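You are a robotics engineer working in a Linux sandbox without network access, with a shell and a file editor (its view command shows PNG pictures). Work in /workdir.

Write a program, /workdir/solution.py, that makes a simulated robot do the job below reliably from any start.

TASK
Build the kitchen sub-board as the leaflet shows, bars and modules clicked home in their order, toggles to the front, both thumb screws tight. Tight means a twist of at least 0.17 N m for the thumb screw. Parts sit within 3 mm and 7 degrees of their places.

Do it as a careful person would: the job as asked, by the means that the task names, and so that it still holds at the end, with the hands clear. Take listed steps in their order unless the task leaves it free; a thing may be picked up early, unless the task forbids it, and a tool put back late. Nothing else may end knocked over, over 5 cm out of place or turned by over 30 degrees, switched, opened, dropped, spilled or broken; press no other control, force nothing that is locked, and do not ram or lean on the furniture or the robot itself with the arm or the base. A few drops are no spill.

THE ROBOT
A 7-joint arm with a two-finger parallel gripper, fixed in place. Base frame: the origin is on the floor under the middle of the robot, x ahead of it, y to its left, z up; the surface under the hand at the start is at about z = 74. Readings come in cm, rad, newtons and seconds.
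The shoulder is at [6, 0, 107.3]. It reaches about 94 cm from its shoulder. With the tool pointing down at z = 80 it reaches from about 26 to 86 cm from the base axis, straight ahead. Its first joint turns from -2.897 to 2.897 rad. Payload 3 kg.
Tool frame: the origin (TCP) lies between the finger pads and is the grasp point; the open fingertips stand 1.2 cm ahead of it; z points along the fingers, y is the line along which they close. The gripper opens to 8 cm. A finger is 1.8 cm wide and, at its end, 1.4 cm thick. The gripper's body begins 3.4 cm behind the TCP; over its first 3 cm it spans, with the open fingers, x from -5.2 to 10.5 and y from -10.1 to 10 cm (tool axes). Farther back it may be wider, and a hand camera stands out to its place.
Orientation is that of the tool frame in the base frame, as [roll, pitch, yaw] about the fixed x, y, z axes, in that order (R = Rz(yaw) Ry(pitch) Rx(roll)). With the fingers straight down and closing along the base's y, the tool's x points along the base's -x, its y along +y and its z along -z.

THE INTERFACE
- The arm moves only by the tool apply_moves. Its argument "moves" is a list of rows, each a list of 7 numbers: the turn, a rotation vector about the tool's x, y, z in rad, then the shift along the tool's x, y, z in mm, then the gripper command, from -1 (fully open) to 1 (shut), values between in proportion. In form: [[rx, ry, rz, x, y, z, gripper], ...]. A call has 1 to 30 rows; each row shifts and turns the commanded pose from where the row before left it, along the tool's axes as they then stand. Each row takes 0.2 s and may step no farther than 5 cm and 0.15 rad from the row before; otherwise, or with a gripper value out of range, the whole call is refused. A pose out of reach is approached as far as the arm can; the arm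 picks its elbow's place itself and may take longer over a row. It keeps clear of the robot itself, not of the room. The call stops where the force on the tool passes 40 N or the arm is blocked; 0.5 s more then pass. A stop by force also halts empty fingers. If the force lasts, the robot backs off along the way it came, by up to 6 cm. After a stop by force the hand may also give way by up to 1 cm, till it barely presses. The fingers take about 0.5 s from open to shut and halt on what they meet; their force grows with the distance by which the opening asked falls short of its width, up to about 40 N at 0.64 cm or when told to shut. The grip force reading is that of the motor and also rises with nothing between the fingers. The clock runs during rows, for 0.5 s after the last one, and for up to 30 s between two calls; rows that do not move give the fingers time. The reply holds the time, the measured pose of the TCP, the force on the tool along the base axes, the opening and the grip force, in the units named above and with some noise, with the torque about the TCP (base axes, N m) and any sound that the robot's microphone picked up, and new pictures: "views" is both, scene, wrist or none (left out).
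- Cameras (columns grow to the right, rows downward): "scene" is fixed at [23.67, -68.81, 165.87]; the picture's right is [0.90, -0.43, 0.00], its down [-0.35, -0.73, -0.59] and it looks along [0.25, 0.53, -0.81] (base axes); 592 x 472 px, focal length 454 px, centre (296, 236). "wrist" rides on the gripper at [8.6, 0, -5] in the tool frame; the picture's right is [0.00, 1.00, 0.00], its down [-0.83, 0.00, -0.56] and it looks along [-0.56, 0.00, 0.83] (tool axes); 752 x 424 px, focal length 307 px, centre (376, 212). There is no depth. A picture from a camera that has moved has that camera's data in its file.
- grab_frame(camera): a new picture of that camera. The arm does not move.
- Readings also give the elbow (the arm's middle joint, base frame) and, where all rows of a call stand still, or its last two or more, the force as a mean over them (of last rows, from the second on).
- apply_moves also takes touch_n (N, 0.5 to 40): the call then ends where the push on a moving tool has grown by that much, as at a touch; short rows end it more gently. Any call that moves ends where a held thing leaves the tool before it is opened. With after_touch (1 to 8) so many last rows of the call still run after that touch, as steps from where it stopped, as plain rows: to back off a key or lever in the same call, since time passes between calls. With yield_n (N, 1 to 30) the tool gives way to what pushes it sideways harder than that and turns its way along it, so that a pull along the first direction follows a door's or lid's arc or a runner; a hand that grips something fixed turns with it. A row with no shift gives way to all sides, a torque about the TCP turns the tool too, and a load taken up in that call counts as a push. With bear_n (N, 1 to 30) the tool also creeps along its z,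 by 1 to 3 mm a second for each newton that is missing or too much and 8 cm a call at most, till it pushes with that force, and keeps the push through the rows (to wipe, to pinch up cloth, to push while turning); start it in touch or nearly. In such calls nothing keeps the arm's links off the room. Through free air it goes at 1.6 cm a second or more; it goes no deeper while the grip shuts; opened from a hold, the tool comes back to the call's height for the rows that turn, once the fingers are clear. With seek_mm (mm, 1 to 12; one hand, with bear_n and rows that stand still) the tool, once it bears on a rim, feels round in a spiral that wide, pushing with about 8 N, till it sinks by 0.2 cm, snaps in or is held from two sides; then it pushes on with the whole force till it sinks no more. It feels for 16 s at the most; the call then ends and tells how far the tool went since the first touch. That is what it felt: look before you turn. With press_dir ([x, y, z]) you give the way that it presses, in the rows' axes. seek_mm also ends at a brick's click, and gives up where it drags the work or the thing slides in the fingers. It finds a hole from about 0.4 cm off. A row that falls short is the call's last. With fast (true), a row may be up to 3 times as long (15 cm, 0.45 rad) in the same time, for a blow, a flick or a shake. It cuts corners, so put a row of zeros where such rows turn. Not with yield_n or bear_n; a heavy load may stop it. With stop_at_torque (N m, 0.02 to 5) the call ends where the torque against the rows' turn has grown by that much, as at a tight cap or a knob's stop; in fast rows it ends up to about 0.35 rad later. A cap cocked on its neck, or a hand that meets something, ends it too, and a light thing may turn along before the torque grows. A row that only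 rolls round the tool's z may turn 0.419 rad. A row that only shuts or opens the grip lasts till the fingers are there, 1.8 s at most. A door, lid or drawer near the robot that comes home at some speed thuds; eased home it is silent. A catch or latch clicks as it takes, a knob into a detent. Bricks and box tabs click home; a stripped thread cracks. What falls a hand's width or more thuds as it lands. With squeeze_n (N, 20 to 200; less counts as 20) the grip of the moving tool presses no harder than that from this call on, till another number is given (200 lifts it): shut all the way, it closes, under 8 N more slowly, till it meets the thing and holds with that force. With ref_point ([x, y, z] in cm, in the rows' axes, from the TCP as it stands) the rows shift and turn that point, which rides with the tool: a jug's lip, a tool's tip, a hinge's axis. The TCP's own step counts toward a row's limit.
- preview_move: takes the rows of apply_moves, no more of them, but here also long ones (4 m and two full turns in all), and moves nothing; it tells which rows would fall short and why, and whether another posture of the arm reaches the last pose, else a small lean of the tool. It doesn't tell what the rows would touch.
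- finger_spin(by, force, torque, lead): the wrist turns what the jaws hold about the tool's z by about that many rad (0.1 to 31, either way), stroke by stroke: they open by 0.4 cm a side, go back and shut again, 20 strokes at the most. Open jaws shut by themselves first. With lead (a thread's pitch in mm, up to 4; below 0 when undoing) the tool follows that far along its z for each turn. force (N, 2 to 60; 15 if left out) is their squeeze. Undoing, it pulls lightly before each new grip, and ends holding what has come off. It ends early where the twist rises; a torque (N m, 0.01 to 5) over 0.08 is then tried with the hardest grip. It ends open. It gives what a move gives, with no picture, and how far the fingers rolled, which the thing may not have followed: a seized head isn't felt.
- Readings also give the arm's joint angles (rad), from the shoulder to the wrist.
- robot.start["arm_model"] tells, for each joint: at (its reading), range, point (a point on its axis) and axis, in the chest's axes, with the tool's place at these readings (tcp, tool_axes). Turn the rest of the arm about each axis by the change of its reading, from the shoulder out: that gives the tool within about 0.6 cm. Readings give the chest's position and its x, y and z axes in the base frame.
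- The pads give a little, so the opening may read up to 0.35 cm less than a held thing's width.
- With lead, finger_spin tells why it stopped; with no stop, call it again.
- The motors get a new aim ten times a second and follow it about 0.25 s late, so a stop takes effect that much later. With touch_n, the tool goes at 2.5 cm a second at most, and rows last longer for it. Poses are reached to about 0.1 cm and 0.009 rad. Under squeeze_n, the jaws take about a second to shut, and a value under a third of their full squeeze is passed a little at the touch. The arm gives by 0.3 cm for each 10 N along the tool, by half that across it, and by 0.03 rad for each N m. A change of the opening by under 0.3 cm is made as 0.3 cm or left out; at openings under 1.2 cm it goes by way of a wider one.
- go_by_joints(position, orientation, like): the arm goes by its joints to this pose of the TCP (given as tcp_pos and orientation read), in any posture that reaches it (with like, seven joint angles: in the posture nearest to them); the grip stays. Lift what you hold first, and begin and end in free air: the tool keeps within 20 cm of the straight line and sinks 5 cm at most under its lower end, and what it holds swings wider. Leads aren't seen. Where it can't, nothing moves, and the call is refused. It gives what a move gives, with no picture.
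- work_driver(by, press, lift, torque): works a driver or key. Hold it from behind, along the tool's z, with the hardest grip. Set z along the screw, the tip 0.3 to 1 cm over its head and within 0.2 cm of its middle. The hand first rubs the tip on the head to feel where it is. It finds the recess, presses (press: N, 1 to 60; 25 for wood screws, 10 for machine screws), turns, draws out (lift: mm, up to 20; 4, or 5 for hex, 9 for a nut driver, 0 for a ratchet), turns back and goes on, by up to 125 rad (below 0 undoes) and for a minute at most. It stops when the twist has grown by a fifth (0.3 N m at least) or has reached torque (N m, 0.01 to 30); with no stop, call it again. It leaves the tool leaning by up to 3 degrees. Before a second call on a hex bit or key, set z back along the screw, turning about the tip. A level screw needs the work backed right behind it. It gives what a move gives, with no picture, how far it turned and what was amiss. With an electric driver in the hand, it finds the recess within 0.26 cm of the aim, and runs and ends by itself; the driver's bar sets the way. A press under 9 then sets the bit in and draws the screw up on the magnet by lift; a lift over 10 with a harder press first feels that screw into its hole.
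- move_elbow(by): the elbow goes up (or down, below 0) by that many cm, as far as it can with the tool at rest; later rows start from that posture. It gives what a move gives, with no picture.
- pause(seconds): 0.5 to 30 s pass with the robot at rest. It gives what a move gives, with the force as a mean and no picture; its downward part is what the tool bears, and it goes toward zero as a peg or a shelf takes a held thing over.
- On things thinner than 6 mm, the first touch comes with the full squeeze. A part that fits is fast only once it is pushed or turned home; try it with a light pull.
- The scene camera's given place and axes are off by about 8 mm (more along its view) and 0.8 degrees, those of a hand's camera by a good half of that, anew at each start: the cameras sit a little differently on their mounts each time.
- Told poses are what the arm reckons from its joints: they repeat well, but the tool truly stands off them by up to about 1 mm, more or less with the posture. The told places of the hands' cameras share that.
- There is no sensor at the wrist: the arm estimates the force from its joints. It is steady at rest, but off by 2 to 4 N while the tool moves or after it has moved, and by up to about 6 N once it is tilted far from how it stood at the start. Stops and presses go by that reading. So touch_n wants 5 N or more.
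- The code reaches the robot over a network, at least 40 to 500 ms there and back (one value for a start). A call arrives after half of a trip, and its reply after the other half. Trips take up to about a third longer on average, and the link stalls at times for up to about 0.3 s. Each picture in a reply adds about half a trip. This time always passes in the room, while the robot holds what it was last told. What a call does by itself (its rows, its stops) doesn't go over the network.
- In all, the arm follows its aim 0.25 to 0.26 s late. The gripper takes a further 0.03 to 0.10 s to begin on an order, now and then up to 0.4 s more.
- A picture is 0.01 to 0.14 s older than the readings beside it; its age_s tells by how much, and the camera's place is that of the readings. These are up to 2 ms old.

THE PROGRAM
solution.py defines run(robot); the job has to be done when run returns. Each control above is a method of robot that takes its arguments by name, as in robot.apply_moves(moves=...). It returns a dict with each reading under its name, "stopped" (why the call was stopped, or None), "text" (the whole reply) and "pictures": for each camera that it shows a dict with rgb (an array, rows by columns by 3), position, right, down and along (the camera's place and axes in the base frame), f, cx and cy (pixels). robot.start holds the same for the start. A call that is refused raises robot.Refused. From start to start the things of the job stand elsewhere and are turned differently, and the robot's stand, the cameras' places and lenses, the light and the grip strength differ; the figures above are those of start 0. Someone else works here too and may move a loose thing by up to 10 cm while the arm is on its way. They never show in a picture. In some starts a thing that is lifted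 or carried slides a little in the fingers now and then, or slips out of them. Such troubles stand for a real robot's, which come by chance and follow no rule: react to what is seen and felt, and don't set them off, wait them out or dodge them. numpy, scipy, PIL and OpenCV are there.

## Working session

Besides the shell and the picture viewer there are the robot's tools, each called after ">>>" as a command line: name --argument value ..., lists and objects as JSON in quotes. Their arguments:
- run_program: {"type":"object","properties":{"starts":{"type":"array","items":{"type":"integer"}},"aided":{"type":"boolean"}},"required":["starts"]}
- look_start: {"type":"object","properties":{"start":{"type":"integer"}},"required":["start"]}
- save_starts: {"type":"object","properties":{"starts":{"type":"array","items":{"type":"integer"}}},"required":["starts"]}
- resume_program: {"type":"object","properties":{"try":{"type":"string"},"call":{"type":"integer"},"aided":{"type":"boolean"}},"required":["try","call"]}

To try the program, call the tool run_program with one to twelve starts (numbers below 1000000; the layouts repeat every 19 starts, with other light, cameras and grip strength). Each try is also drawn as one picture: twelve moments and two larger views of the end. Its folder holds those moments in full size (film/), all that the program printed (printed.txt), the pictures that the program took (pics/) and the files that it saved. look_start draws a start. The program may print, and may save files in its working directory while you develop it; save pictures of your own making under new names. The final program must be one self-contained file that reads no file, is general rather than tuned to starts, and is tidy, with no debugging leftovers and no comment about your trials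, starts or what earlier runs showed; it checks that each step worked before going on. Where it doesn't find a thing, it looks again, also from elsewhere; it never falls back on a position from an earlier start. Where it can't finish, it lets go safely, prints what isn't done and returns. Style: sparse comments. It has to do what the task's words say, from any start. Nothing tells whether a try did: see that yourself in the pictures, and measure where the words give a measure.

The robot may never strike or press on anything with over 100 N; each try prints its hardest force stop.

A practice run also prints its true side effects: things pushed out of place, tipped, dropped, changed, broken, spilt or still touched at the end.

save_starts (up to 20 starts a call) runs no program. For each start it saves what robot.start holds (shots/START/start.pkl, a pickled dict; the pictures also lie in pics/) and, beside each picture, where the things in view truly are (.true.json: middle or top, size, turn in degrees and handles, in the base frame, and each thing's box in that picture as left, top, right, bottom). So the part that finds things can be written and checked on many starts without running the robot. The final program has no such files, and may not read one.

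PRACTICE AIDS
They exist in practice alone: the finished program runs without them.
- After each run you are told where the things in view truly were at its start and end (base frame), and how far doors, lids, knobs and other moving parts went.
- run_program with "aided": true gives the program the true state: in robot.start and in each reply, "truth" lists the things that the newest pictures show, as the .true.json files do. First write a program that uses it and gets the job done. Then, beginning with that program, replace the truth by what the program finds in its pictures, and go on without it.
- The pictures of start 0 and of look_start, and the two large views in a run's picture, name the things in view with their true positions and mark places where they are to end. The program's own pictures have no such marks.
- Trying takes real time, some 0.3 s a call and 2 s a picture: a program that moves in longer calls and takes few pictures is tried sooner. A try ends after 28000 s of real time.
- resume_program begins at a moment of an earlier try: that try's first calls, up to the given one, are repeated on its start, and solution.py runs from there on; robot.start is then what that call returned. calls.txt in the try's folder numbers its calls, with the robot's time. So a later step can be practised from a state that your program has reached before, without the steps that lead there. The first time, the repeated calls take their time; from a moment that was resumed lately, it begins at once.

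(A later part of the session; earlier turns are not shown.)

```bash
cd /workdir/dev; cat a_geom.py b_parts.py; cat x4.py harness.py ed.py lg2.sh
```

```text
"""Builds the kitchen sub-board. Lengths are in cm; poses are 4 x 4 matrices in the base frame."""
import collections
import contextlib
import functools
import itertools

import cv2
import numpy as np
from scipy import ndimage
from scipy.spatial.transform import Rotation

TABLE = 74.0
X, Y, Z = np.eye(3)
WOOD, WHITE, BLACK, RED, ORANGE, YELLOW, GREEN, BLUE, PURPLE, METAL, OTHER = range(11)


class Trouble(Exception):
    """A step did not work."""


# ---------------------------------------------------------------- geometry

def unit(v):
    return np.asarray(v, float) / np.linalg.norm(v)


def rot(vector):
    return Rotation.from_rotvec(vector).as_matrix()


def rotvec(R):
    return Rotation.from_matrix(R).as_rotvec()


def pose(p=(0, 0, 0), R=None):
    T = np.eye(4)
    T[:3, 3] = p
    if R is not None:
        T[:3, :3] = R
    return T


def flat(x, y, z, yaw=0.0):
    return pose((x, y, z), rot(Z * yaw))


def inv(T):
    return pose(-T[:3, :3].T @ T[:3, 3], T[:3, :3].T)


def squared(T):
    """The pose without the rounding errors that products heap up."""
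    return pose(T[:3, 3], rot(rotvec(T[:3, :3])))


def upright(up):
    """The least turn that makes this direction point up."""
    axis = np.cross(up, Z)
    return rot((unit(axis) if np.linalg.norm(axis) > 1e-6 else X) * np.arccos(np.clip(up[2], -1, 1)))


def carry(T, points):
    return np.asarray(points) @ T[:3, :3].T + T[:3, 3]


def shifted(T, by):
    return pose(T[:3, 3] + by, T[:3, :3])


def turned(T, vector, about):
    return pose(about) @ pose(R=rot(vector)) @ pose(-np.asarray(about)) @ T


def angle_between(A, B):
    return np.arccos(np.clip((np.trace(A[:3, :3].T @ B[:3, :3]) - 1) / 2, -1, 1))


def heading(v):
    return np.arctan2(v[1], v[0])


def wrap(a):
    return (a + np.pi) % (2 * np.pi) - np.pi


CORNERS = np.array(list(itertools.product((0, 1), repeat=3)), float)


class Shape:
    """Boxes (x0, x1, y0, y1, z0, z1, colour), upright rounds (x, y, r, z0, z1, colour) and painted marks."""

    def __init__(self, boxes=(), rounds=(), marks=()):
        cubes = list(boxes) + [(x - r, x + r, y - r, y + r, a, b, c) for x, y, r, a, b, c in rounds] + list(marks)
        table = np.array(cubes, float)
        spans = np.sort(table[:, :6].reshape(-1, 3, 2), axis=2)
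        self.lo, self.hi = spans[..., 0], spans[..., 1]
        self.colour = table[:, 6].astype(int)
        self.solids = len(boxes) + len(rounds)
        self.round = np.zeros(len(table), bool)
        self.round[len(boxes):self.solids] = True
        self.low, self.high = self.lo[:self.solids].min(0), self.hi[:self.solids].max(0)
        self.middle = (self.low + self.high) / 2
        self.radius = np.linalg.norm(self.high - self.low) / 2
        self.corners = self.low + CORNERS * (self.high - self.low)
        self._edges = None

    def lowest(self, T):
        half, up = (self.hi - self.lo)[:self.solids] / 2, np.abs(T[2, :3])
        drop = np.where(self.round[:self.solids], half[:, 0] * np.hypot(*up[:2]) + half[:, 2] * up[2], half @ up)
        return (carry(T, self.lo[:self.solids] + half)[:, 2] - drop).min()

    def colour_at(self, points):
        found = np.full(len(points), -1)
        for lo, hi, colour, is_round in zip(self.lo, self.hi, self.colour, self.round):
            inside = ((points > lo) & (points < hi)).all(1)
            if is_round:
                inside &= np.linalg.norm(points[:, :2] - (lo + hi)[:2] / 2, axis=1) < (hi[0] - lo[0]) / 2
            found[inside] = colour
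        return found

    def cast(self, origin, rays):
        """Depth and colour of the first surface on each ray."""
        rays = np.where(np.abs(rays) < 1e-9, 1e-9, rays)
        slope = np.ascontiguousarray((1 / rays).T)
        depth, colour = np.full(len(rays), np.inf), np.full(len(rays), -1)
        for lo, hi, paint, is_round in zip(self.lo - origin, self.hi - origin, self.colour, self.round):
            a, b = lo[:, None] * slope, hi[:, None] * slope
            near, far = np.minimum(a, b), np.maximum(a, b)
            if is_round:
                centre, square = (lo + hi)[:2] / 2, (rays[:, :2] ** 2).sum(1)
                mid = rays[:, :2] @ centre / square
                half = mid ** 2 - (centre @ centre - (hi[0] - lo[0]) ** 2 / 4) / square
                half = np.sign(half) * np.sqrt(np.abs(half))
                near[:2], far[:2] = mid - half, mid + half
            near, far = near.max(0), far.min(0)
            hit = (near < far) & (near > 0) & (near < depth)
            depth[hit], colour[hit] = near[hit], paint
        return depth, colour

    def edges(self, eye):
        """Points on the outer edges, and on the outlines of rounds as seen from `eye`, with their directions."""
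        step = np.clip(self.radius / 25, 0.12, 0.4)
        if self._edges is None:
            self._edges = self.trace_edges(step)
        points, along = self._edges
        for lo, hi in zip(self.lo[self.round], self.hi[self.round]):
            centre, r = (lo + hi)[:2] / 2, (hi - lo)[0] / 2
            aside = np.arccos(r / max(r, np.linalg.norm(eye[:2] - centre)))
            outline = [(*(centre + r * np.array([np.cos(a), np.sin(a)])), z) for z in np.arange(lo[2] + 0.1, hi[2], step)
                       for a in heading(eye[:2] - centre) + np.array([-aside, aside])]
            if outline:
                points, along = np.vstack([points, outline]), np.vstack([along, np.tile(Z, (len(outline), 1))])
        return points, along

    def trace_edges(self, step):
        owner, share, along, side = [], [], [], []
        for k, size in enumerate(self.hi - self.lo):
            if self.round[k]:
                turn = np.linspace(0, 2 * np.pi, max(12, int(np.pi * size[0] / step)), endpoint=False)
                radial = np.c_[np.cos(turn), np.sin(turn), 0 * turn]
                lines = [((radial + (1, 1, 2 * level)) / 2, np.cross(Z, radial), radial) for level in (0, 1)]
            else:
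                lines = []
                for axis in np.flatnonzero(size > 0.25):
                    n = max(2, int(size[axis] / step))
                    for corner in CORNERS[CORNERS[:, axis] == 0]:
                        u = corner + np.eye(3)[axis] * ((np.arange(n) + 0.5) / n)[:, None]
                        lines.append((u, np.tile(np.eye(3)[axis], (n, 1)), np.tile(np.eye(3)[axis - 1], (n, 1))))
            for u, direction, across in lines:
                owner += [k] * len(u)
                share.append(u), along.append(direction), side.append(across)
        owner, share, along, side = np.array(owner), np.vstack(share), np.vstack(along), np.vstack(side)
        points = self.lo[owner] + share * (self.hi - self.lo)[owner]
        third = np.cross(along, side)
        around = np.array([self.colour_at(points + 0.004 * (a * side + b * third))
                           for a, b in itertools.product((-1, 1), repeat=2)])
        filled = (around >= 0).sum(0)
        two_colours = np.where(around < 0, 99, around).min(0) != around.max(0)
        painted = owner >= self.solids
        keep = np.flatnonzero(np.where(painted, filled == 1, (filled % 2 == 1) | ((filled == 2) & two_colours)))
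        keep = keep[np.unique(np.round(points[keep] / step * 1.5), axis=0, return_index=True)[1]]
        return points[keep], along[keep]


# ---------------------------------------------------------------- the parts
# Each part's frame: origin under its middle, x along the rail, y to the back, z up.

def both(make):
    return [item for s in (-1, 1) for item in make(s)]


def module_shape(w, colour, socket):
    boxes = both(lambda s: [(-w, w, 1.79 * s, 4.09 * s, 0, 0.5, WHITE)])
    marks = [(-0.4, 0.4, -4.13, -4.09, 0.95, 1.85, ORANGE)]
    if socket:
        boxes += [(-w, w, -4.09, 4.09, 0.5, 3.02, WHITE)]
        boxes += both(lambda s: [(-w, w, 2.28 * s, 4.09 * s, 3.02, 4.39, WHITE)])
    else:
        boxes += [(-w, w, -4.09, 4.09, 0.5, 4.39, WHITE), (-w, w, -2.24, 2.24, 4.39, 6.59, WHITE)]
    if colour is not None:
        boxes += [(0.34 - w, w - 0.34, -1.67, -0.93, 6.59, 7.37, colour)]
        marks += [(0.12 - w, w - 0.12, -2.09, 0.7, 6.59, 6.61, colour)]
    return Shape(boxes, marks=marks)


PEGS = [(-5.5, 5.84), (5.19, 5.84)]
HOLES = (-2.8, 2.8)
POSTS = [(-12.0, -6.2), (12.0, 6.2)]
NOTCHES = [(-5.5, -8.15), (5.5, -8.15), (-5.5, 8.15), (5.5, 8.15)]
FLOOR, RAIL_SEAT, WALL_TOP, FIN_TOP = 1.6, 1.82, 4.18, 2.8


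def case_shape():
    boxes = [(-15, 15, -9.75, 9.75, 0, 1.12, OTHER), (-13.5, 13.5, -8.3, 8.3, 1.12, FLOOR, WHITE),
             (-11.13, 11.13, -1.7, 1.7, 2.22, 2.32, WHITE), (-10.8, 10.8, -3.6, -2.41, FLOOR, 1.75, ORANGE)]
    boxes += both(lambda s: [(13.2 * s, 13.5 * s, -8.3, 8.3, FLOOR, WALL_TOP, WHITE),
                             (-13.5, 13.5, 8 * s, 8.3 * s, FLOOR, 2.08, WHITE)])
    boxes += both(lambda s: [(a, b, 8 * s, 8.3 * s, 2.08, WALL_TOP, WHITE)
                             for a, b in ((-13.5, -6.635), (-4.365, 4.365), (6.635, 13.5))])
    boxes += [(x - 0.085, x + 0.085, -3.4, -2.6, 1.75, FIN_TOP - 0.02, ORANGE) for x in np.arange(-9.9, 10, 1.8)]
    rounds = [(x, y, 0.68, FLOOR, 6.38, WHITE) for x, y in POSTS] + [(x, y, 0.24, 6.38, 6.39, BLACK) for x, y in POSTS]
    rounds += both(lambda s: [(x + 2.8 * s, y, 0.25, FLOOR, FLOOR + 0.75, WHITE) for x, y in PEGS])
    marks = [(x - 2, x + 2, y - 0.4, y + 0.4, FLOOR, FLOOR + 0.01, colour)
             for (x, y), colour in zip(PEGS, (BLUE, GREEN))]
    return Shape(boxes, rounds, marks)


def cover_shape():
    boxes = both(lambda s: [(-13.5, 13.5, 2.32 * s, 8.3 * s, 2.42, 2.48, WHITE),
                            (10.85 * s, 13.5 * s, -2.32, 2.32, 2.42, 2.48, WHITE),
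                            (-13.5, 13.5, 8 * s, 8.3 * s, 0, 2.42, WHITE),
                            (13.2 * s, 13.5 * s, -8, 8, 0, 2.42, WHITE),
                            (-2.96, 2.96, 5.13 * s, 5.85 * s, 2.48, 3.85, WHITE)])
    return Shape(boxes, [(x, y, 0.29, 2.48, 2.49, BLACK) for x, y in POSTS])


class Kind:
    """A type of part. `ups` are its own directions that may point up when it rests. `same` are turns that
    leave it as it was, `alike` a half turn that only its marks give away. `pinches` are boxes that the
    fingers may take along an axis; `perch` is its height in a holder."""

    def __init__(self, name, shape, count=1, ups=(Z,), same=(), alike=None, pinches=(), perch=None):
        self.name, self.shape, self.count, self.pinches, self.perch = name, shape, count, pinches, perch
        self.ups = [unit(up) for up in ups]
        self.same = [np.eye(4)] + [turned(np.eye(4), turn, shape.middle) for turn in same]
        self.alike = None if alike is None else turned(np.eye(4), alike * np.pi, shape.middle)

    def resting(self, up):
        """Its pose on the plane z = 0 with that side up and its middle over the origin."""
        R = upright(up)
        middle = R @ self.shape.middle
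        return pose((-middle[0], -middle[1], -self.shape.lowest(pose(R=R))), R)

    def rests(self):
        return ([pose(Z * self.perch)] if self.perch else []) + [self.resting(up) for up in self.ups]


class Thing:
    """Something in the room; `merit` tells how well the pictures showed it when it was found."""

    def __init__(self, kind, T, merit=0.0):
        self.kind, self.shape, self.T, self.merit = kind, kind.shape, T, min(merit, 0.6)
        self.fitted = False
        self.facing_known = kind.alike is None

    @property
    def middle(self):
        return carry(self.T, self.shape.middle)

    @property
    def body(self):
        return self.shape, self.T


def module(name, units, colour=None, count=1, socket=False):
    w = 0.9 * units - 0.03
    if socket:
        pinches = both(lambda s: [(-w, w, 2.28 * s, 4.09 * s, 3.02, 4.39, 1)])
        pinches += [(-w, w, -4.09, 4.09, 0.5, 3.02, axis) for axis in (0, 2)]
    else:
        pinches = [(-w, w, -2.24, 2.24, 4.39, 6.59, 1)] + [(-w, w, -2.24, 2.24, 0.5, 6.59, axis) for axis in (0, 2)]
    plain = colour is None
    return Kind(name, module_shape(w, colour, socket), count, (Z, X, -X, Y, -Y) + (-Z,) * plain,
                alike=Z if plain else None, pinches=pinches)


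def bar(name, colour):
    brass = (-3.79, 3.79, -0.41, 0.41, 1.79, 2.36)
    shape = Shape([(-3.99, 3.99, -0.69, 0.69, 0, 1.79, colour), brass + (YELLOW,)], marks=[brass[:4] + (2.36, 2.37, METAL)])
    pinches = [(-3.99, 3.99, -0.69, 0.69, 0, 1.79, 1), brass + (1,), brass[:4] + (0, 2.36, 2)]
    return Kind(name, shape, 1, (Z, Y, X, -Z), HALF_TURN, pinches=pinches)


def whole(x, y, z, axes):
    return [(-x, x, -y, y, 0, z, axis) for axis in axes]


HALF_TURN = [Z * np.pi]
CASE = Kind('case', case_shape())
LEAFLET = Kind('leaflet', Shape([(-21, 21, -14.85, 14.85, 0, 0.15, WHITE)]), ups=[(0, 0.866, 0.5)])
LEGEND = Kind('picture of the finished row', Shape(
    [(0.55 * k - 3.3, 0.55 * k - 2.75, -0.47, 0.47, 0, 0.15, colour) for k, colour in enumerate(
        (RED, RED, BLACK, BLACK, ORANGE, PURPLE, YELLOW, BLUE, YELLOW, BLUE, GREEN))]), ups=LEAFLET.ups)
BLOCK = Kind('screw block', Shape([(-4.85, 4.85, -1.6, 1.6, 0, 1.98, WOOD)],
                                  [(x, 0, 0.26, 1.98, 1.99, BLACK) for x in HOLES]), same=HALF_TURN)
COVER = Kind('cover', cover_shape(), same=HALF_TURN,
             pinches=[(-2.96, 2.96, -5.85, -5.13, 2.48, 3.85, 1)])
GROMMET = Kind('grommet', Shape(both(lambda s: [(-1.43, 1.43, 0.2 * s, 0.49 * s, 0, 2.47, BLACK)])
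                                + [(-1.09, 1.09, -0.2, 0.2, 0.38, 2.47, BLACK)]),
               4, (Z, Y, X, -Z), HALF_TURN, pinches=whole(1.43, 0.49, 2.47, (1, 0, 2)))
NEUTRAL, EARTH = bar('neutral bar', BLUE), bar('earth bar', GREEN)
MAIN, SAFETY = module('main switch', 2, RED), module('safety switch', 2, BLACK)
CARRIER, BLANK = module('surge carrier', 1, socket=True), module('blank module', 1)
C32, C20 = module('32 A breaker', 1, PURPLE), module('20 A breaker', 1, YELLOW, 2)
C16, C10 = module('16 A breaker', 1, BLUE, 2), module('10 A breaker', 1, GREEN)
CARTRIDGE = Kind('surge cartridge', Shape([(-0.84, 0.84, -2.24, 2.24, 0, 3.57, ORANGE)],
                                          marks=[(-0.5, 0.5, -0.4, 0.4, 3.57, 3.59, GREEN)]),
                 1, (Z, X, Y, -Z), HALF_TURN, Y, whole(0.84, 2.24, 3.57, (1, 0, 2)))
SCREW = Kind('thumb screw', Shape(rounds=[(0, 0, 1.22, 1.6, 2.6, BLACK), (0, 0, 0.55, 1.2, 1.6, BLACK),
                                          (0, 0, 0.2, 0, 1.2, WHITE)]),
             2, (Z, -Z, (1.6, 0, 1.02), X), [Z * k * np.pi / 6 for k in range(1, 12)],
             pinches=[(-0.3, 0.3, -1.22, 1.22, 1.6, 2.6, 1), (-0.1, 0.1, -0.2, 0.2, 0, 1.2, 1)], perch=0.8)
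LOOSE = [COVER, MAIN, C32, C20, C16, C10, SAFETY, CARTRIDGE, NEUTRAL, EARTH, BLANK, CARRIER, GROMMET, SCREW]

# How a part goes in: the height at which it enters its guides, the height that shows it is in them, how far it keeps
# off its neighbour till then, the push (N) while it is held, the most that the hand may lean, whether it clicks,
# and where the fingertips can press it home.
Fit = collections.namedtuple('Fit', 'entry inside aside force lean clicks spot')
FITS = {GROMMET: Fit(2.54, 1.0, 0, 15, 0.1, False, (0, 0, 2.47)), COVER: Fit(1.85, 0.6, 0, 8, 0.6, False, (0, 3.6, 2.48)),
        SCREW: Fit(1.2, 0.68, 0, 6, 0.63, False, None), CARRIER: Fit(0.98, 0.35, 0.4, 28, 0.1, True, (0.35, 0, 3.02)),
        CARTRIDGE: Fit(1.37, 0.9, 0.4, 28, 0.1, True, (0.35, 0, 3.57)),
        **dict.fromkeys((NEUTRAL, EARTH), Fit(0.75, 0.4, 0, 8, 0.1, True, (0, 0, 2.37))),
        **dict.fromkeys((MAIN, SAFETY, C32, C20, C16, C10, BLANK), Fit(0.98, 0.35, 0.4, 28, 0.1, True, (0.3, 0.9, 6.6)))}


class Step:
    """A place in the case's frame, with the thing that fills it and how the work on it has gone."""

    def __init__(self, kind, place):
        self.kind, self.place, self.thing = kind, place, None
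        self.felt_home, self.presses, self.moves = False, 0, 0

    @property
    def done(self):
        return self.thing is not None and self.thing.fitted


def leaflet_steps():
    """What goes where, in the leaflet's order."""
    steps = [(GROMMET, pose((x, y, 1.64))) for x, y in NOTCHES]
    steps += [(kind, pose((x, y, FLOOR))) for kind, (x, y) in zip((NEUTRAL, EARTH), PEGS)]
    left = -10.8
    for kind in (MAIN, SAFETY, CARRIER, C32, C20, C16, C20, C16, C10, BLANK):
        half = kind.shape.high[0] + 0.03
        steps.append((kind, pose((left + half, 0, RAIL_SEAT))))
        if kind is CARRIER:
            steps.append((CARTRIDGE, pose((left + half, 0, RAIL_SEAT + 3.02))))
        left += 2 * half
    steps += [(COVER, pose((0, 0, WALL_TOP)))] + [(SCREW, pose((x, y, 5.46))) for x, y in POSTS]
    return [Step(*step) for step in steps]


import pickle, time, glob, os, sys, traceback
np.set_printoptions(precision=2, suppress=True, linewidth=200)
KINDS = {k.name: k for k in LOOSE + [BLOCK, CASE, LEAFLET]}
class Counter:
    def __init__(self, robot): self._r, self.n, self.start, self.Refused, self.truth = robot, 0, robot.start, robot.Refused, []
    def __getattr__(self, name):
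        f = getattr(self._r, name)
        def call(**k):
            r = f(**k); self.n += 1
            if r.get('truth'): self.truth = r['truth']
            return r
        return call
ROBOT = None
def note(*a):
    s = ' '.join(['%d' % ROBOT.n] + [str('%.2f' % x if isinstance(x, (float, np.floating)) else x) for x in a])
    open('log.txt', 'a').write(s + '\n')
    if str(a[0]).startswith(('DONE', 'real')): print(s[:150], flush=True)
class Pk(pickle.Pickler):
    def persistent_id(self, o):
        if isinstance(o, Kind): return ('k', o.name)
        if isinstance(o, Shape):
            for k in KINDS.values():
                if k.shape is o: return ('s', k.name)
        if isinstance(o, Counter): return ('r', 0)
        if isinstance(o, type) and o.__name__ in ('Job', 'Arm', 'Thing', 'Planner', 'Kinematics', 'Move', 'View'): return ('c', o.__name__)
class Un(pickle.Unpickler):
    def persistent_load(self, p):
        return KINDS[p[1]] if p[0] == 'k' else KINDS[p[1]].shape if p[0] == 's' else ROBOT if p[0] == 'r' else globals()[p[1]]
def checkpoint(job, name=''):
    reply, job.arm.reply = job.arm.reply, None
    Pk(open('ck%d.pkl' % ROBOT.n, 'wb')).dump((ROBOT.n, job)); job.arm.reply = reply
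    open('checkpoints.txt', 'a').write('%d %s\n' % (ROBOT.n, name))
def restore(run, n):
    n, job = Un(open(glob.glob('/workdir/runs/%s*/ck%d.pkl' % (run, n))[0], 'rb')).load()
    ROBOT.n = n; job.arm.reply = ROBOT.start
    return job
def keep(name, view, items):
    pickle.dump(dict(rgb=view.rgb, tool=view.tool, mount=view.mount, opening=view.opening, f=view.f,
                     items=[([k.name for k in KINDS.values() if k.shape is s][0], T) for s, T in items]), open('v%04d_%s.pkl' % (ROBOT.n, name), 'wb'))
def stock_dump(job, views, point):
    pickle.dump(dict(point=point, truth=ROBOT.truth, things=[(t.kind.name, t.T, t.merit, t.fitted) for t in job.things], mount=job.arm.mount,
                     views=[dict(rgb=v.rgb, tool=v.tool, opening=v.opening, f=v.f) for v in views]), open('stock%04d.pkl' % ROBOT.n, 'wb'))
main = run
def run(robot):
    global ROBOT
    ROBOT = Counter(robot); t = time.time()
    try: main(ROBOT)
    except Exception: note(traceback.format_exc()); print(traceback.format_exc()[-200:])
    import resource
    note('real %.0fs cpu %.0fs %d MB' % (time.time() - t, time.process_time(), resource.getrusage(0).ru_maxrss // 1024))
def sub(f, *pairs):
    s = open(f).read()
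    for a, b in pairs:
        assert a in s, (f, a)
        s = s.replace(a, b)
    open(f, 'w').write(s)
#!/bin/bash
for d in /workdir/runs/$1_start*; do echo "--- $d"; grep -E 'TROUBLE|doubt|add |blocked|caught|Error|heard (thud|cr)|rough|drag|forearm' $d/log.txt | grep -v 'screw block' | sed -E 's/ +/ /g; s/\[ /[/g; s/ \]/]/g' | cut -c1-${2:-150}; done
```

```bash
cd /workdir/dev; cat c_view.py e_arm.py
```

```text
# ---------------------------------------------------------------- pictures

# Colour, then mean and spread of red over blue, green excess and brightness (logs, from the table's own).
SHADES = np.array([
    (WOOD, 0.00, 0.000, 0.00, 0.06, 0.020, 0.25), (WOOD, 0.10, 0.020, -0.60, 0.10, 0.030, 0.40),
    (WHITE, -0.53, -0.040, 0.50, 0.06, 0.020, 0.25), (WHITE, -0.42, -0.035, 0.05, 0.09, 0.020, 0.28),
    (BLACK, -0.56, -0.055, -0.85, 0.07, 0.025, 0.25), (BLACK, -0.35, -0.060, -1.50, 0.22, 0.040, 0.38),
    (ORANGE, 0.58, -0.050, -0.35, 0.22, 0.045, 0.45), (ORANGE, 1.15, 0.130, -0.35, 0.30, 0.100, 0.40),
    (YELLOW, 0.42, 0.240, 0.15, 0.20, 0.080, 0.35), (YELLOW, 1.20, 0.620, 0.15, 0.35, 0.150, 0.40),
    (GREEN, -0.72, 0.580, 0.00, 0.15, 0.170, 0.35), (GREEN, -0.30, 0.530, -0.75, 0.16, 0.130, 0.35),
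    (BLUE, -1.42, -0.100, -0.30, 0.24, 0.040, 0.35), (BLUE, -1.10, -0.140, -1.00, 0.18, 0.040, 0.30),
    (RED, 0.55, -0.600, -0.85, 0.28, 0.130, 0.35), (PURPLE, -0.80, -0.520, -0.55, 0.10, 0.140, 0.40)])


def tones(rgb):
    logs = np.log(cv2.GaussianBlur(rgb.astype(np.float32), (0, 0), 0.7) + 4)
    r, g, b = np.moveaxis(logs, 2, 0)
    tone = np.dstack([r - b, g - (r + b) / 2, g])
    some = tone[::3, ::3].reshape(-1, 3)
    wooden = (some[:, 0] > 0.45) & (some[:, 0] < 1.0) & (np.abs(some[:, 1] - 0.055) < 0.07) & (some[:, 2] > 4)
    if wooden.sum() < 300:
        return tone - np.float32((0.63, 0.055, 4.8))
    return tone - np.median(some[wooden], axis=0)


def colour_odds(rgb):
    """How likely each pixel shows each colour, in 255ths."""
    tone = tones(rgb)
    odds = np.zeros((OTHER + 1,) + rgb.shape[:2], np.float32)
    for shade in SHADES.astype(np.float32):
        distance = (((tone - shade[1:4]) / shade[4:]) ** 2).sum(2)
        odds[int(shade[0])] += (1 + distance / 6) ** -4.5 / shade[4:].prod()
    odds /= odds.sum(0)
    odds[METAL] = odds[[WHITE, YELLOW, ORANGE]].sum(0)
    return np.round(255 * odds).astype(np.uint8)


def sample(image, uv, outside=0.0):
    shape = uv.shape[:-1]
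    uv = uv.reshape(-1, 2).astype(np.float32)
    grid = np.resize(uv, (len(uv) // 1024 + 1, 1024, 2)) if len(uv) else np.zeros((1, 1024, 2), np.float32)
    values = cv2.remap(image, grid, None, cv2.INTER_LINEAR, borderValue=(outside,) * 4)
    return values.reshape((-1,) + image.shape[2:])[:len(uv)].reshape(shape + image.shape[2:])


class View:
    """A picture with its camera; `mount` is the camera's true pose in its told frame."""

    def __init__(self, picture, mount, tool=None):
        self.rgb = np.asarray(picture['rgb'])
        self.image = cv2.GaussianBlur(self.rgb.astype(np.float32) / 255, (0, 0), 0.6)
        self.odds = colour_odds(self.rgb)
        axes = np.array([picture['right'], picture['down'], picture['along']], float).T
        self.told = squared(pose(picture['position'], axes)) if tool is None else tool @ CAMERA
        self.mount, self.tool = mount, tool
        self.f, self.centre = picture['f'], np.array([picture['cx'], picture['cy']]) - 0.5
        self.clear = np.pad(np.ones(np.array(self.rgb.shape[:2]) - 4, np.float32), 2)
        self.opening = None

    def hide_fingers(self, margin):
        self.clear[2:-2, 2:-2], fingers = 1, finger_shape(self.opening)
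        for lo, hi in zip(fingers.lo - margin, fingers.hi + margin):
            uv = self.project(lo + CORNERS * (hi - lo), CAMERA @ self.mount)
            cv2.fillConvexPoly(self.clear, cv2.convexHull(np.round(uv).astype(np.int32)), 0)

    @property
    def camera(self):
        return self.told @ self.mount

    def pixels(self, local):
        return local[..., :2] / np.maximum(local[..., 2:], 0.5) * self.f + self.centre

    def project(self, points, camera=None):
        return self.pixels(carry(inv(self.camera if camera is None else camera), points))

    def rays(self, uv):
        return np.c_[(uv - self.centre) / self.f, np.ones(len(uv))] @ self.camera[:3, :3].T

    def cast(self, scene, uv):
        """Depth, colour and number in `scene` of what each pixel should show."""
        rays, origin = self.rays(uv), self.camera[:3, 3]
        depth = np.where(rays[:, 2] < -1e-3, (TABLE - origin[2]) / np.minimum(rays[:, 2], -1e-3), np.inf)
        colour, owner = np.full(len(uv), WOOD), np.full(len(uv), -1)
        for k, (shape, T) in enumerate(scene):
            box = self.project(carry(T, shape.corners))
            near = np.flatnonzero(((uv > box.min(0) - 1) & (uv < box.max(0) + 1)).all(1))
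            if len(near):
                reach, paint = shape.cast(carry(inv(T), origin), rays[near] @ T[:3, :3])
                front = reach < depth[near]
                near = near[front]
                depth[near], colour[near], owner[near] = reach[front], paint[front], k
        return depth, colour, owner

    def match(self, shape, T, others, reach):
        """Pairs the visible edge points of a shape with edges found within `reach` pixels of them."""
        camera = self.camera
        points, along = shape.edges(carry(inv(T), camera[:3, 3]))
        world = carry(T, points)
        uv = self.project(world)
        ids = np.flatnonzero(sample(self.clear, uv) > 0.99)
        scene = [(shape, T)] + list(others)
        depth = (world[ids] - camera[:3, 3]) @ camera[:3, 2]
        ids = ids[(self.cast(scene, uv[ids])[0] > depth - 0.06) & (depth > 2)]
        tangent = self.project(world[ids] + 0.1 * along[ids] @ T[:3, :3].T) - uv[ids]
        length = np.linalg.norm(tangent, axis=1)
        long_enough = length > 0.03 * self.f / np.linalg.norm(world[ids] - camera[:3, 3], axis=1)
        ids, tangent = ids[long_enough], (tangent / np.maximum(length, 1e-9)[:, None])[long_enough]
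        uv, normal = uv[ids], tangent[:, ::-1] * (1, -1)
        steps = np.arange(-np.ceil(reach) - 2, np.ceil(reach) + 2.1, 0.5)
        line = uv[:, None] + steps[:, None] * normal[:, None]
        profile = sum(sample(self.image, line + k * tangent[:, None]) for k in (-1, 0, 1)) / 3
        slope = np.linalg.norm(profile[:, 5:-3] - profile[:, 3:-5], axis=2)
        slope /= profile.mean((1, 2))[:, None] + 0.1
        peak = np.zeros(slope.shape, bool)
        peak[:, 1:-1] = (slope[:, 1:-1] >= slope[:, :-2]) & (slope[:, 1:-1] > slope[:, 2:])
        clear = sample(self.clear, line)
        peak &= (clear[:, 8:] > 0.99) & (clear[:, :-8] > 0.99)
        before, after = (self.cast(scene, uv + k * normal)[1] for k in (-1.2, 1.2))
        agree = np.ones(slope.shape)
        for colour in np.unique(np.r_[before, after]):
            if colour != OTHER:
                odds = 0.1 + 0.9 / 255 * sample(self.odds[colour], line)
                agree[before == colour] *= odds[before == colour, :-8]
                agree[after == colour] *= odds[after == colour, 8:]
        steps = steps[4:-4]
        merit = peak * slope / (slope + 0.15) * np.sqrt(agree) * np.exp(-(steps / reach) ** 2)
        best = np.clip(merit.argmax(1), 1, len(steps) - 2)
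        rows = np.arange(len(ids))
        a, b, c = (slope[rows, best + k] for k in (-1, 0, 1))
        offset = steps[best] + 0.25 * (a - c) / np.minimum(a - 2 * b + c, -1e-6)
        weight = peak[rows, best] * b / (b + 0.15) * np.sqrt(agree[rows, best]) * (b > 0.03)
        weight *= np.where(before == after, 0.6, 1.0)
        offset = np.clip(offset, -reach - 1, reach + 1)
        return Match(self, ids, points[ids], uv + offset[:, None] * normal, normal, weight)


class Match:
    def __init__(self, view, ids, points, found, normal, weight):
        self.view, self.ids, self.points, self.found, self.normal, self.weight = view, ids, points, found, normal, weight

    def misses(self, T, camera=None):
        return ((self.view.project(carry(T, self.points), camera) - self.found) * self.normal).sum(1)


def robust_fit(misses, weight, spread, scale, start=None):
    """Steps that bring `misses` to zero; outliers count little and `spread` is each step's likely size."""
    spread = np.asarray(spread, float)
    x = np.zeros(len(spread)) if start is None else np.array(start, float)
    at = misses(x)
    jacobian = np.array([(misses(x + 1e-4 * d) - at) / 1e-4 for d in np.eye(len(x))]).T
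    step = np.zeros(len(x))
    for _ in range(8):
        trust = weight / (1 + ((at + jacobian @ step) / scale) ** 2) ** 2 / scale ** 2 / 4
        normal = jacobian.T @ (jacobian * trust[:, None]) + np.diag(spread ** -2)
        step = np.linalg.solve(normal, -jacobian.T @ (trust * at) - x / spread ** 2)
    return x + step


# ---------------------------------------------------------------- room for the hand

class Blocks:
    """Oriented boxes, each with the thing it belongs to."""

    def __init__(self, bodies, owners=None):
        parts = [(carry(T, (s.lo + s.hi)[:s.solids] / 2), np.tile(T[:3, :3], (s.solids, 1, 1)),
                  (s.hi - s.lo)[:s.solids] / 2) for s, T in bodies]
        self.centre, self.axes, self.half = (np.concatenate(k) for k in zip(*parts))
        self.owners = [o for (s, _), o in zip(bodies, owners or bodies) for _ in range(s.solids)]

    def placed(self, poses):
        poses = np.asarray(poses).reshape(-1, 4, 4)
        axes = poses[:, None, :3, :3] @ self.axes
        centre = self.centre @ poses[:, :3, :3].transpose(0, 2, 1) + poses[:, None, :3, 3]
        return centre, axes, (np.abs(axes) @ self.half[..., None])[..., 0]

    def heights(self, poses):
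        centre, _, extent = self.placed(poses)
        return (centre - extent)[..., 2] - TABLE

    def gaps(self, poses, other, horizon=2.0):
        """For each pose of these boxes, the gap to each of the other boxes (at most `horizon`)."""
        centre, axes, extent = self.placed(poses)
        other_extent = other.placed(np.eye(4))[2][0]
        out = np.full((len(centre), len(other.centre)), horizon)
        near = np.flatnonzero(((other.centre + other_extent > (centre - extent).min((0, 1)) - horizon)
                               & (other.centre - other_extent < (centre + extent).max((0, 1)) + horizon)).all(1))
        close = np.ones(centre.shape[:2] + near.shape, bool)
        for a in range(3):
            close &= (np.abs(centre[..., a, None] - other.centre[near, a])
                      < extent[..., a, None] + other_extent[near, a] + horizon)
        k, i, j = np.nonzero(close)
        j = near[j]
        R = axes[k, i].transpose(0, 2, 1) @ other.axes[j]
        t = np.einsum('nab,na->nb', axes[k, i], other.centre[j] - centre[k, i])
        a, b, spread = self.half[i], other.half[j], np.abs(R)
        gap = np.maximum((np.abs(t) - a - np.einsum('nab,nb->na', spread, b)).max(1, initial=-99),
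                         (np.abs(np.einsum('nab,na->nb', R, t)) - b - np.einsum('nab,na->nb', spread, a)).max(1, initial=-99))
        for m, n in itertools.product(range(3), repeat=2):
            m1, m2, n1, n2 = (m + 1) % 3, (m + 2) % 3, (n + 1) % 3, (n + 2) % 3
            length = np.hypot(R[:, m1, n], R[:, m2, n])
            apart = (np.abs(t[:, m2] * R[:, m1, n] - t[:, m1] * R[:, m2, n]) - a[:, m1] * spread[:, m2, n]
                     - a[:, m2] * spread[:, m1, n] - b[:, n1] * spread[:, m, n2] - b[:, n2] * spread[:, m, n1])
            gap = np.maximum(gap, np.where(length > 0.05, apart / np.maximum(length, 0.05), -99))
        np.minimum.at(out, (k, j), gap)
        return out

    def distances(self, points):
        local = np.einsum('jab,nja->njb', self.axes, points[:, None] - self.centre)
        return np.linalg.norm(np.maximum(np.abs(local) - self.half, 0), axis=2)


def finger_shape(opening, closed=None):
    """The fingers at that opening, or all the room they sweep as they shut to `closed`."""
    outer, inner = opening / 2, (opening if closed is None else closed) / 2
    return Shape(both(lambda s: [(-0.9, 0.9, inner * s, (outer + 1.42) * s, -0.75, 1.2, OTHER),
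                                 (-1.0, 1.0, inner * s, (outer + 2.0) * s, -1.8, -0.75, OTHER),
                                 (-1.05, 1.05, inner * s, (outer + 2.65) * s, -3.5, -1.8, OTHER)]))


CAMERA = squared(pose((8.6, 0, -5), np.array([[0, -0.8272, -0.5619], [1, 0, 0], [0, -0.5619, 0.8272]])))
PALM = [(Shape([(-2.3, 2.3, -10.2, 10.1, -5.2, -3.4, OTHER), (-3.2, 3.2, -10.4, 10.2, -13, -5.2, OTHER),
                (-5.2, 0, -1.7, 1.7, -8.3, -4.3, OTHER), (2.5, 8, -0.7, 0.7, -10.2, -6.3, OTHER),
                (-4.6, 4.6, -9, 9, -16, -11, OTHER), (-5.2, 5.2, -5.2, 5.2, -28, -16, OTHER)]), np.eye(4)),
        (Shape([(-1.6, 1.6, -1.4, 1.4, -1.4, 1.4, OTHER)]), pose((8.75, 0, -6.3), CAMERA[:3, :3]))]


def hand_blocks(opening, closed=None):
    return Blocks([(finger_shape(opening, closed), np.eye(4))] + PALM)


# ---------------------------------------------------------------- the arm

class Kinematics:
    def __init__(self, start):
        model = start['arm_model']
        chest = pose(start['chest position'], np.array(start['chest axes'], float).T)
        self.zero, self.limits = np.array(model['at']), np.array(model['range'])
        self.points = carry(chest, model['point'])
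        self.axes = np.array([unit(chest[:3, :3] @ axis) for axis in model['axis']])
        self.tool = squared(chest @ pose(model['tcp'], np.array(model['tool_axes']).T))
        self.shoulder = self.points[0]

    def forward(self, q):
        """Tool poses, and a point and the axis of each joint, for rows of joint angles."""
        R, p = np.tile(np.eye(3), (len(q), 1, 1)), np.zeros((len(q), 3))
        points, axes = [], []
        for angle, point, axis in zip((q - self.zero).T, self.points, self.axes):
            points.append(R @ point + p), axes.append(R @ axis)
            R = R @ rot(angle[:, None] * axis)
            p = points[-1] - R @ point
        T = np.tile(np.eye(4), (len(q), 1, 1))
        T[:, :3, :3], T[:, :3, 3] = R, p
        return T @ self.tool, np.stack(points, 1), np.stack(axes, 1)

    def solve(self, goals, seeds, rounds=40):
        """Joint angles for the goals, and how easily each is reached (below 0: not at all)."""
        goals, q = np.asarray(goals), np.array(seeds, float)
        freedom = np.array([1, 1, 0.3, 1, 1, 1, 1])
        for k in range(rounds + 1):
            T, points, axes = self.forward(q)
            error = np.c_[(goals - T)[:, :3, 3] / 40, rotvec(goals[:, :3, :3] @ T[:, :3, :3].transpose(0, 2, 1))]
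            size = np.linalg.norm(error, axis=1)
            if k == rounds or size.max() < 2e-4:
                break
            J = np.concatenate([np.cross(axes, T[:, None, :3, 3] - points) / 40, axes], 2) * freedom[:, None]
            square = J.transpose(0, 2, 1) @ J + (2e-4 + 0.05 * size ** 2)[:, None, None] * np.eye(6)
            step = freedom * (J @ np.linalg.solve(square, error[..., None]))[..., 0]
            q += step / np.maximum(1, np.abs(step).max(1) / 0.4)[:, None]
            q = np.clip(q, self.limits[:, 0], self.limits[:, 1])
            q[:, 3] = np.maximum(q[:, 3], 0.5)
        ease = np.minimum(q - self.limits[:, 0], self.limits[:, 1] - q)
        ease[:, 3] = np.minimum(ease[:, 3], q[:, 3] - 0.5)
        return q, np.where(size < 2e-3, ease.min(1), -1.0)

    def postures(self, goals):
        """The same, from the arm's usual elbow-up posture."""
        goals = np.asarray(goals).reshape(-1, 4, 4)
        wrist = goals[:, :3, 3] - 21 * goals[:, :3, 2] - self.shoulder
        azimuth = np.arctan2(wrist[:, 1], wrist[:, 0])
        axis = np.cross(goals[:, :3, 2], -Z)
        lean = np.arccos(np.clip(-goals[:, 2, 2], -1, 1))
        level = rot(axis / (np.linalg.norm(axis, axis=1)[:, None] + 1e-9) * lean[:, None]) @ goals[:, :3, :3]
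        seeds = np.tile([0, 0.3, 0, 1.9, 0, 0.95, 0], (len(goals), 1))
        centre = self.limits[6].mean()
        seeds[:, 0] = azimuth
        seeds[:, 6] = centre + wrap(azimuth - np.arctan2(-level[:, 1, 0], -level[:, 0, 0]) - centre)
        return self.solve(goals, seeds)

    def limbs(self, q):
        """Points along the forearm."""
        points = self.forward(q)[1]
        return np.stack([points[:, 3] + (points[:, 4] - points[:, 3]) * k for k in (0, 0.4, 0.7, 1)], 1)


def between(A, B, share):
    return pose(A[:3, 3] + share * (B - A)[:3, 3], A[:3, :3] @ rot(share * rotvec(A[:3, :3].T @ B[:3, :3])))


def line(A, B, step=4.5, turn=0.14):
    n = max(1, int(np.ceil(max(np.linalg.norm((B - A)[:3, 3]) / step, angle_between(A, B) / turn))))
    return [between(A, B, (k + 1) / n) for k in range(n)]


GIVE = 0.02


class Arm:
    """The robot's controls in terms of poses. `aim` is the commanded pose, `T` the measured one.
    While it holds something, the opening stays over `least`."""

    def __init__(self, robot):
        self.robot = robot
        self.model = Kinematics(robot.start)
        self.mount = np.eye(4)
        self.asked, self.least, self.clicks = 8.0, 0.0, 0
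        self.read(robot.start)
        self.aim = self.T

    def read(self, reply):
        self.reply = reply
        self.T = pose(reply['tcp_pos'], Rotation.from_euler('xyz', reply['orientation']).as_matrix())
        self.q, self.force = np.array(reply['joint angles']), np.array(reply['wrist_force'])
        self.width, self.stopped = reply['grip_width'], reply['stopped'] or ''
        self.clicks += any(sound in str(reply.get('heard')) for sound in ('snap', 'click'))
        if reply.get('heard'): note('heard', reply['heard'])  # dev

    def send(self, poses, **options):
        rows, last = [], self.aim
        for T in poses:
            step = inv(last) @ T
            rows.append([float(v) for v in (*rotvec(step[:3, :3]), *(10 * step[:3, 3]), 1 - self.asked / 4)])
            last = T
        first = self.aim
        self.read(self.robot.apply_moves(moves=rows, **options))
        text = self.reply['text']
        if "on the row's line" in text:
            self.aim = min((between(a, b, share) for a, b in zip([first] + poses, poses) for share in np.linspace(0, 1, 9)),
                           key=lambda T: np.linalg.norm((T - self.T)[:3, 3]) + 5 * angle_between(T, self.T))
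        elif self.stopped or 'out of reach' in text:
            self.aim = self.T
        elif 'bear_n' in options:
            self.aim = shifted(last, Z * ((self.T - last)[2, 3] - GIVE * options['bear_n']))
        else:
            self.aim = last
        if self.least and (self.width < self.least or 'left the tool' in text):
            self.least = 0.0
            raise Trouble('it slipped out of the fingers')
        return not self.stopped and 'out of reach' not in text

    def follow(self, poses, step=4.5, turn=0.14, **options):
        """Moves through the poses; False if something stopped it."""
        rows = []
        for T in poses:
            rows += line(rows[-1] if rows else self.aim, T, step, turn)
        return all(self.send(rows[k:k + 30], **options) for k in range(0, len(rows), 30))

    def error(self, T):
        """Shift and turn from the measured pose to `T`."""
        return (T - self.T)[:3, 3], rotvec(T[:3, :3] @ self.T[:3, :3].T)

    def at(self, T, distance, angle):
        return np.linalg.norm(self.error(T)[0]) < distance and angle_between(T, self.T) < angle

    def nudge(self, by, **options):
        return self.follow([shifted(self.aim, by)], **options)

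    def settle(self, T, within=0.035):
        """Corrects the aim until the measured pose is `T`."""
        for _ in range(5):
            shift, turn = self.error(T)
            if max(np.linalg.norm(shift[:2]), abs(shift[2]) / 3, 5 * np.linalg.norm(turn)) < within:
                break
            gain = 0.6 if np.linalg.norm(shift) < 0.15 else 0.9 if np.linalg.norm(shift) < 0.6 else 1
            aim = pose(self.aim[:3, 3] + gain * shift, rot(gain * turn) @ self.aim[:3, :3])
            if not self.follow([aim, aim], step=0.3, turn=0.03, touch_n=15):
                break

    def bear(self, force, rows=8, by=(0, 0, 0), **options):
        """Pushes straight down, while it shifts `by` that much."""
        poses = [shifted(self.aim, np.multiply(by, (k + 1) / rows)) for k in range(rows)]
        self.send(poses, bear_n=force, press_dir=[float(v) for v in -self.aim[2, :3]], **options)

    def jaws(self, opening, **options):
        self.asked = float(np.clip(opening, 0, 8))
        self.send([self.aim] * 2, **options)

    def lift_elbow(self, slack):
        """Brings the elbow back up if it has sunk by more than `slack` from its usual place."""
        usual = self.model.forward(self.model.postures(self.T)[0])[1][0, 3, 2]
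        if self.reply['elbow'][2] > usual - slack:
            return
        before = self.q.copy(), self.reply['elbow'], self.reply['time_s']  # dev
        self.read(self.robot.move_elbow(by=15))
        note('  elbow', before[0], self.q, before[1], self.reply['elbow'], usual)  # dev

    def spin(self, **options):
        self.least = 0.0
        self.read(self.robot.finger_spin(**options))
        self.aim, self.asked = self.T, self.width
        return self.reply.get('fingers rolled', 0.0)

    def look(self):
        self.send([self.aim] * 2, views='wrist')
        view = View(self.reply['pictures']['wrist'], self.mount, self.T)
        view.opening = self.width
        view.hide_fingers(0.15 if self.mount[:3, 3].any() else 0.7)
        return view


def aim_camera(target, distance, azimuth, elevation, raised=0.12):
    """The tool pose whose camera looks at the target, which then shows a little above the picture's middle."""
    along = np.array([np.cos(azimuth) * np.cos(elevation), np.sin(azimuth) * np.cos(elevation), -np.sin(elevation)])
    right = np.array([-np.sin(azimuth), np.cos(azimuth), 0])
    axes = np.array([right, np.cross(along, right), along]).T
    return pose(target + distance * (raised * axes[:, 1] - along), axes) @ inv(CAMERA)
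```

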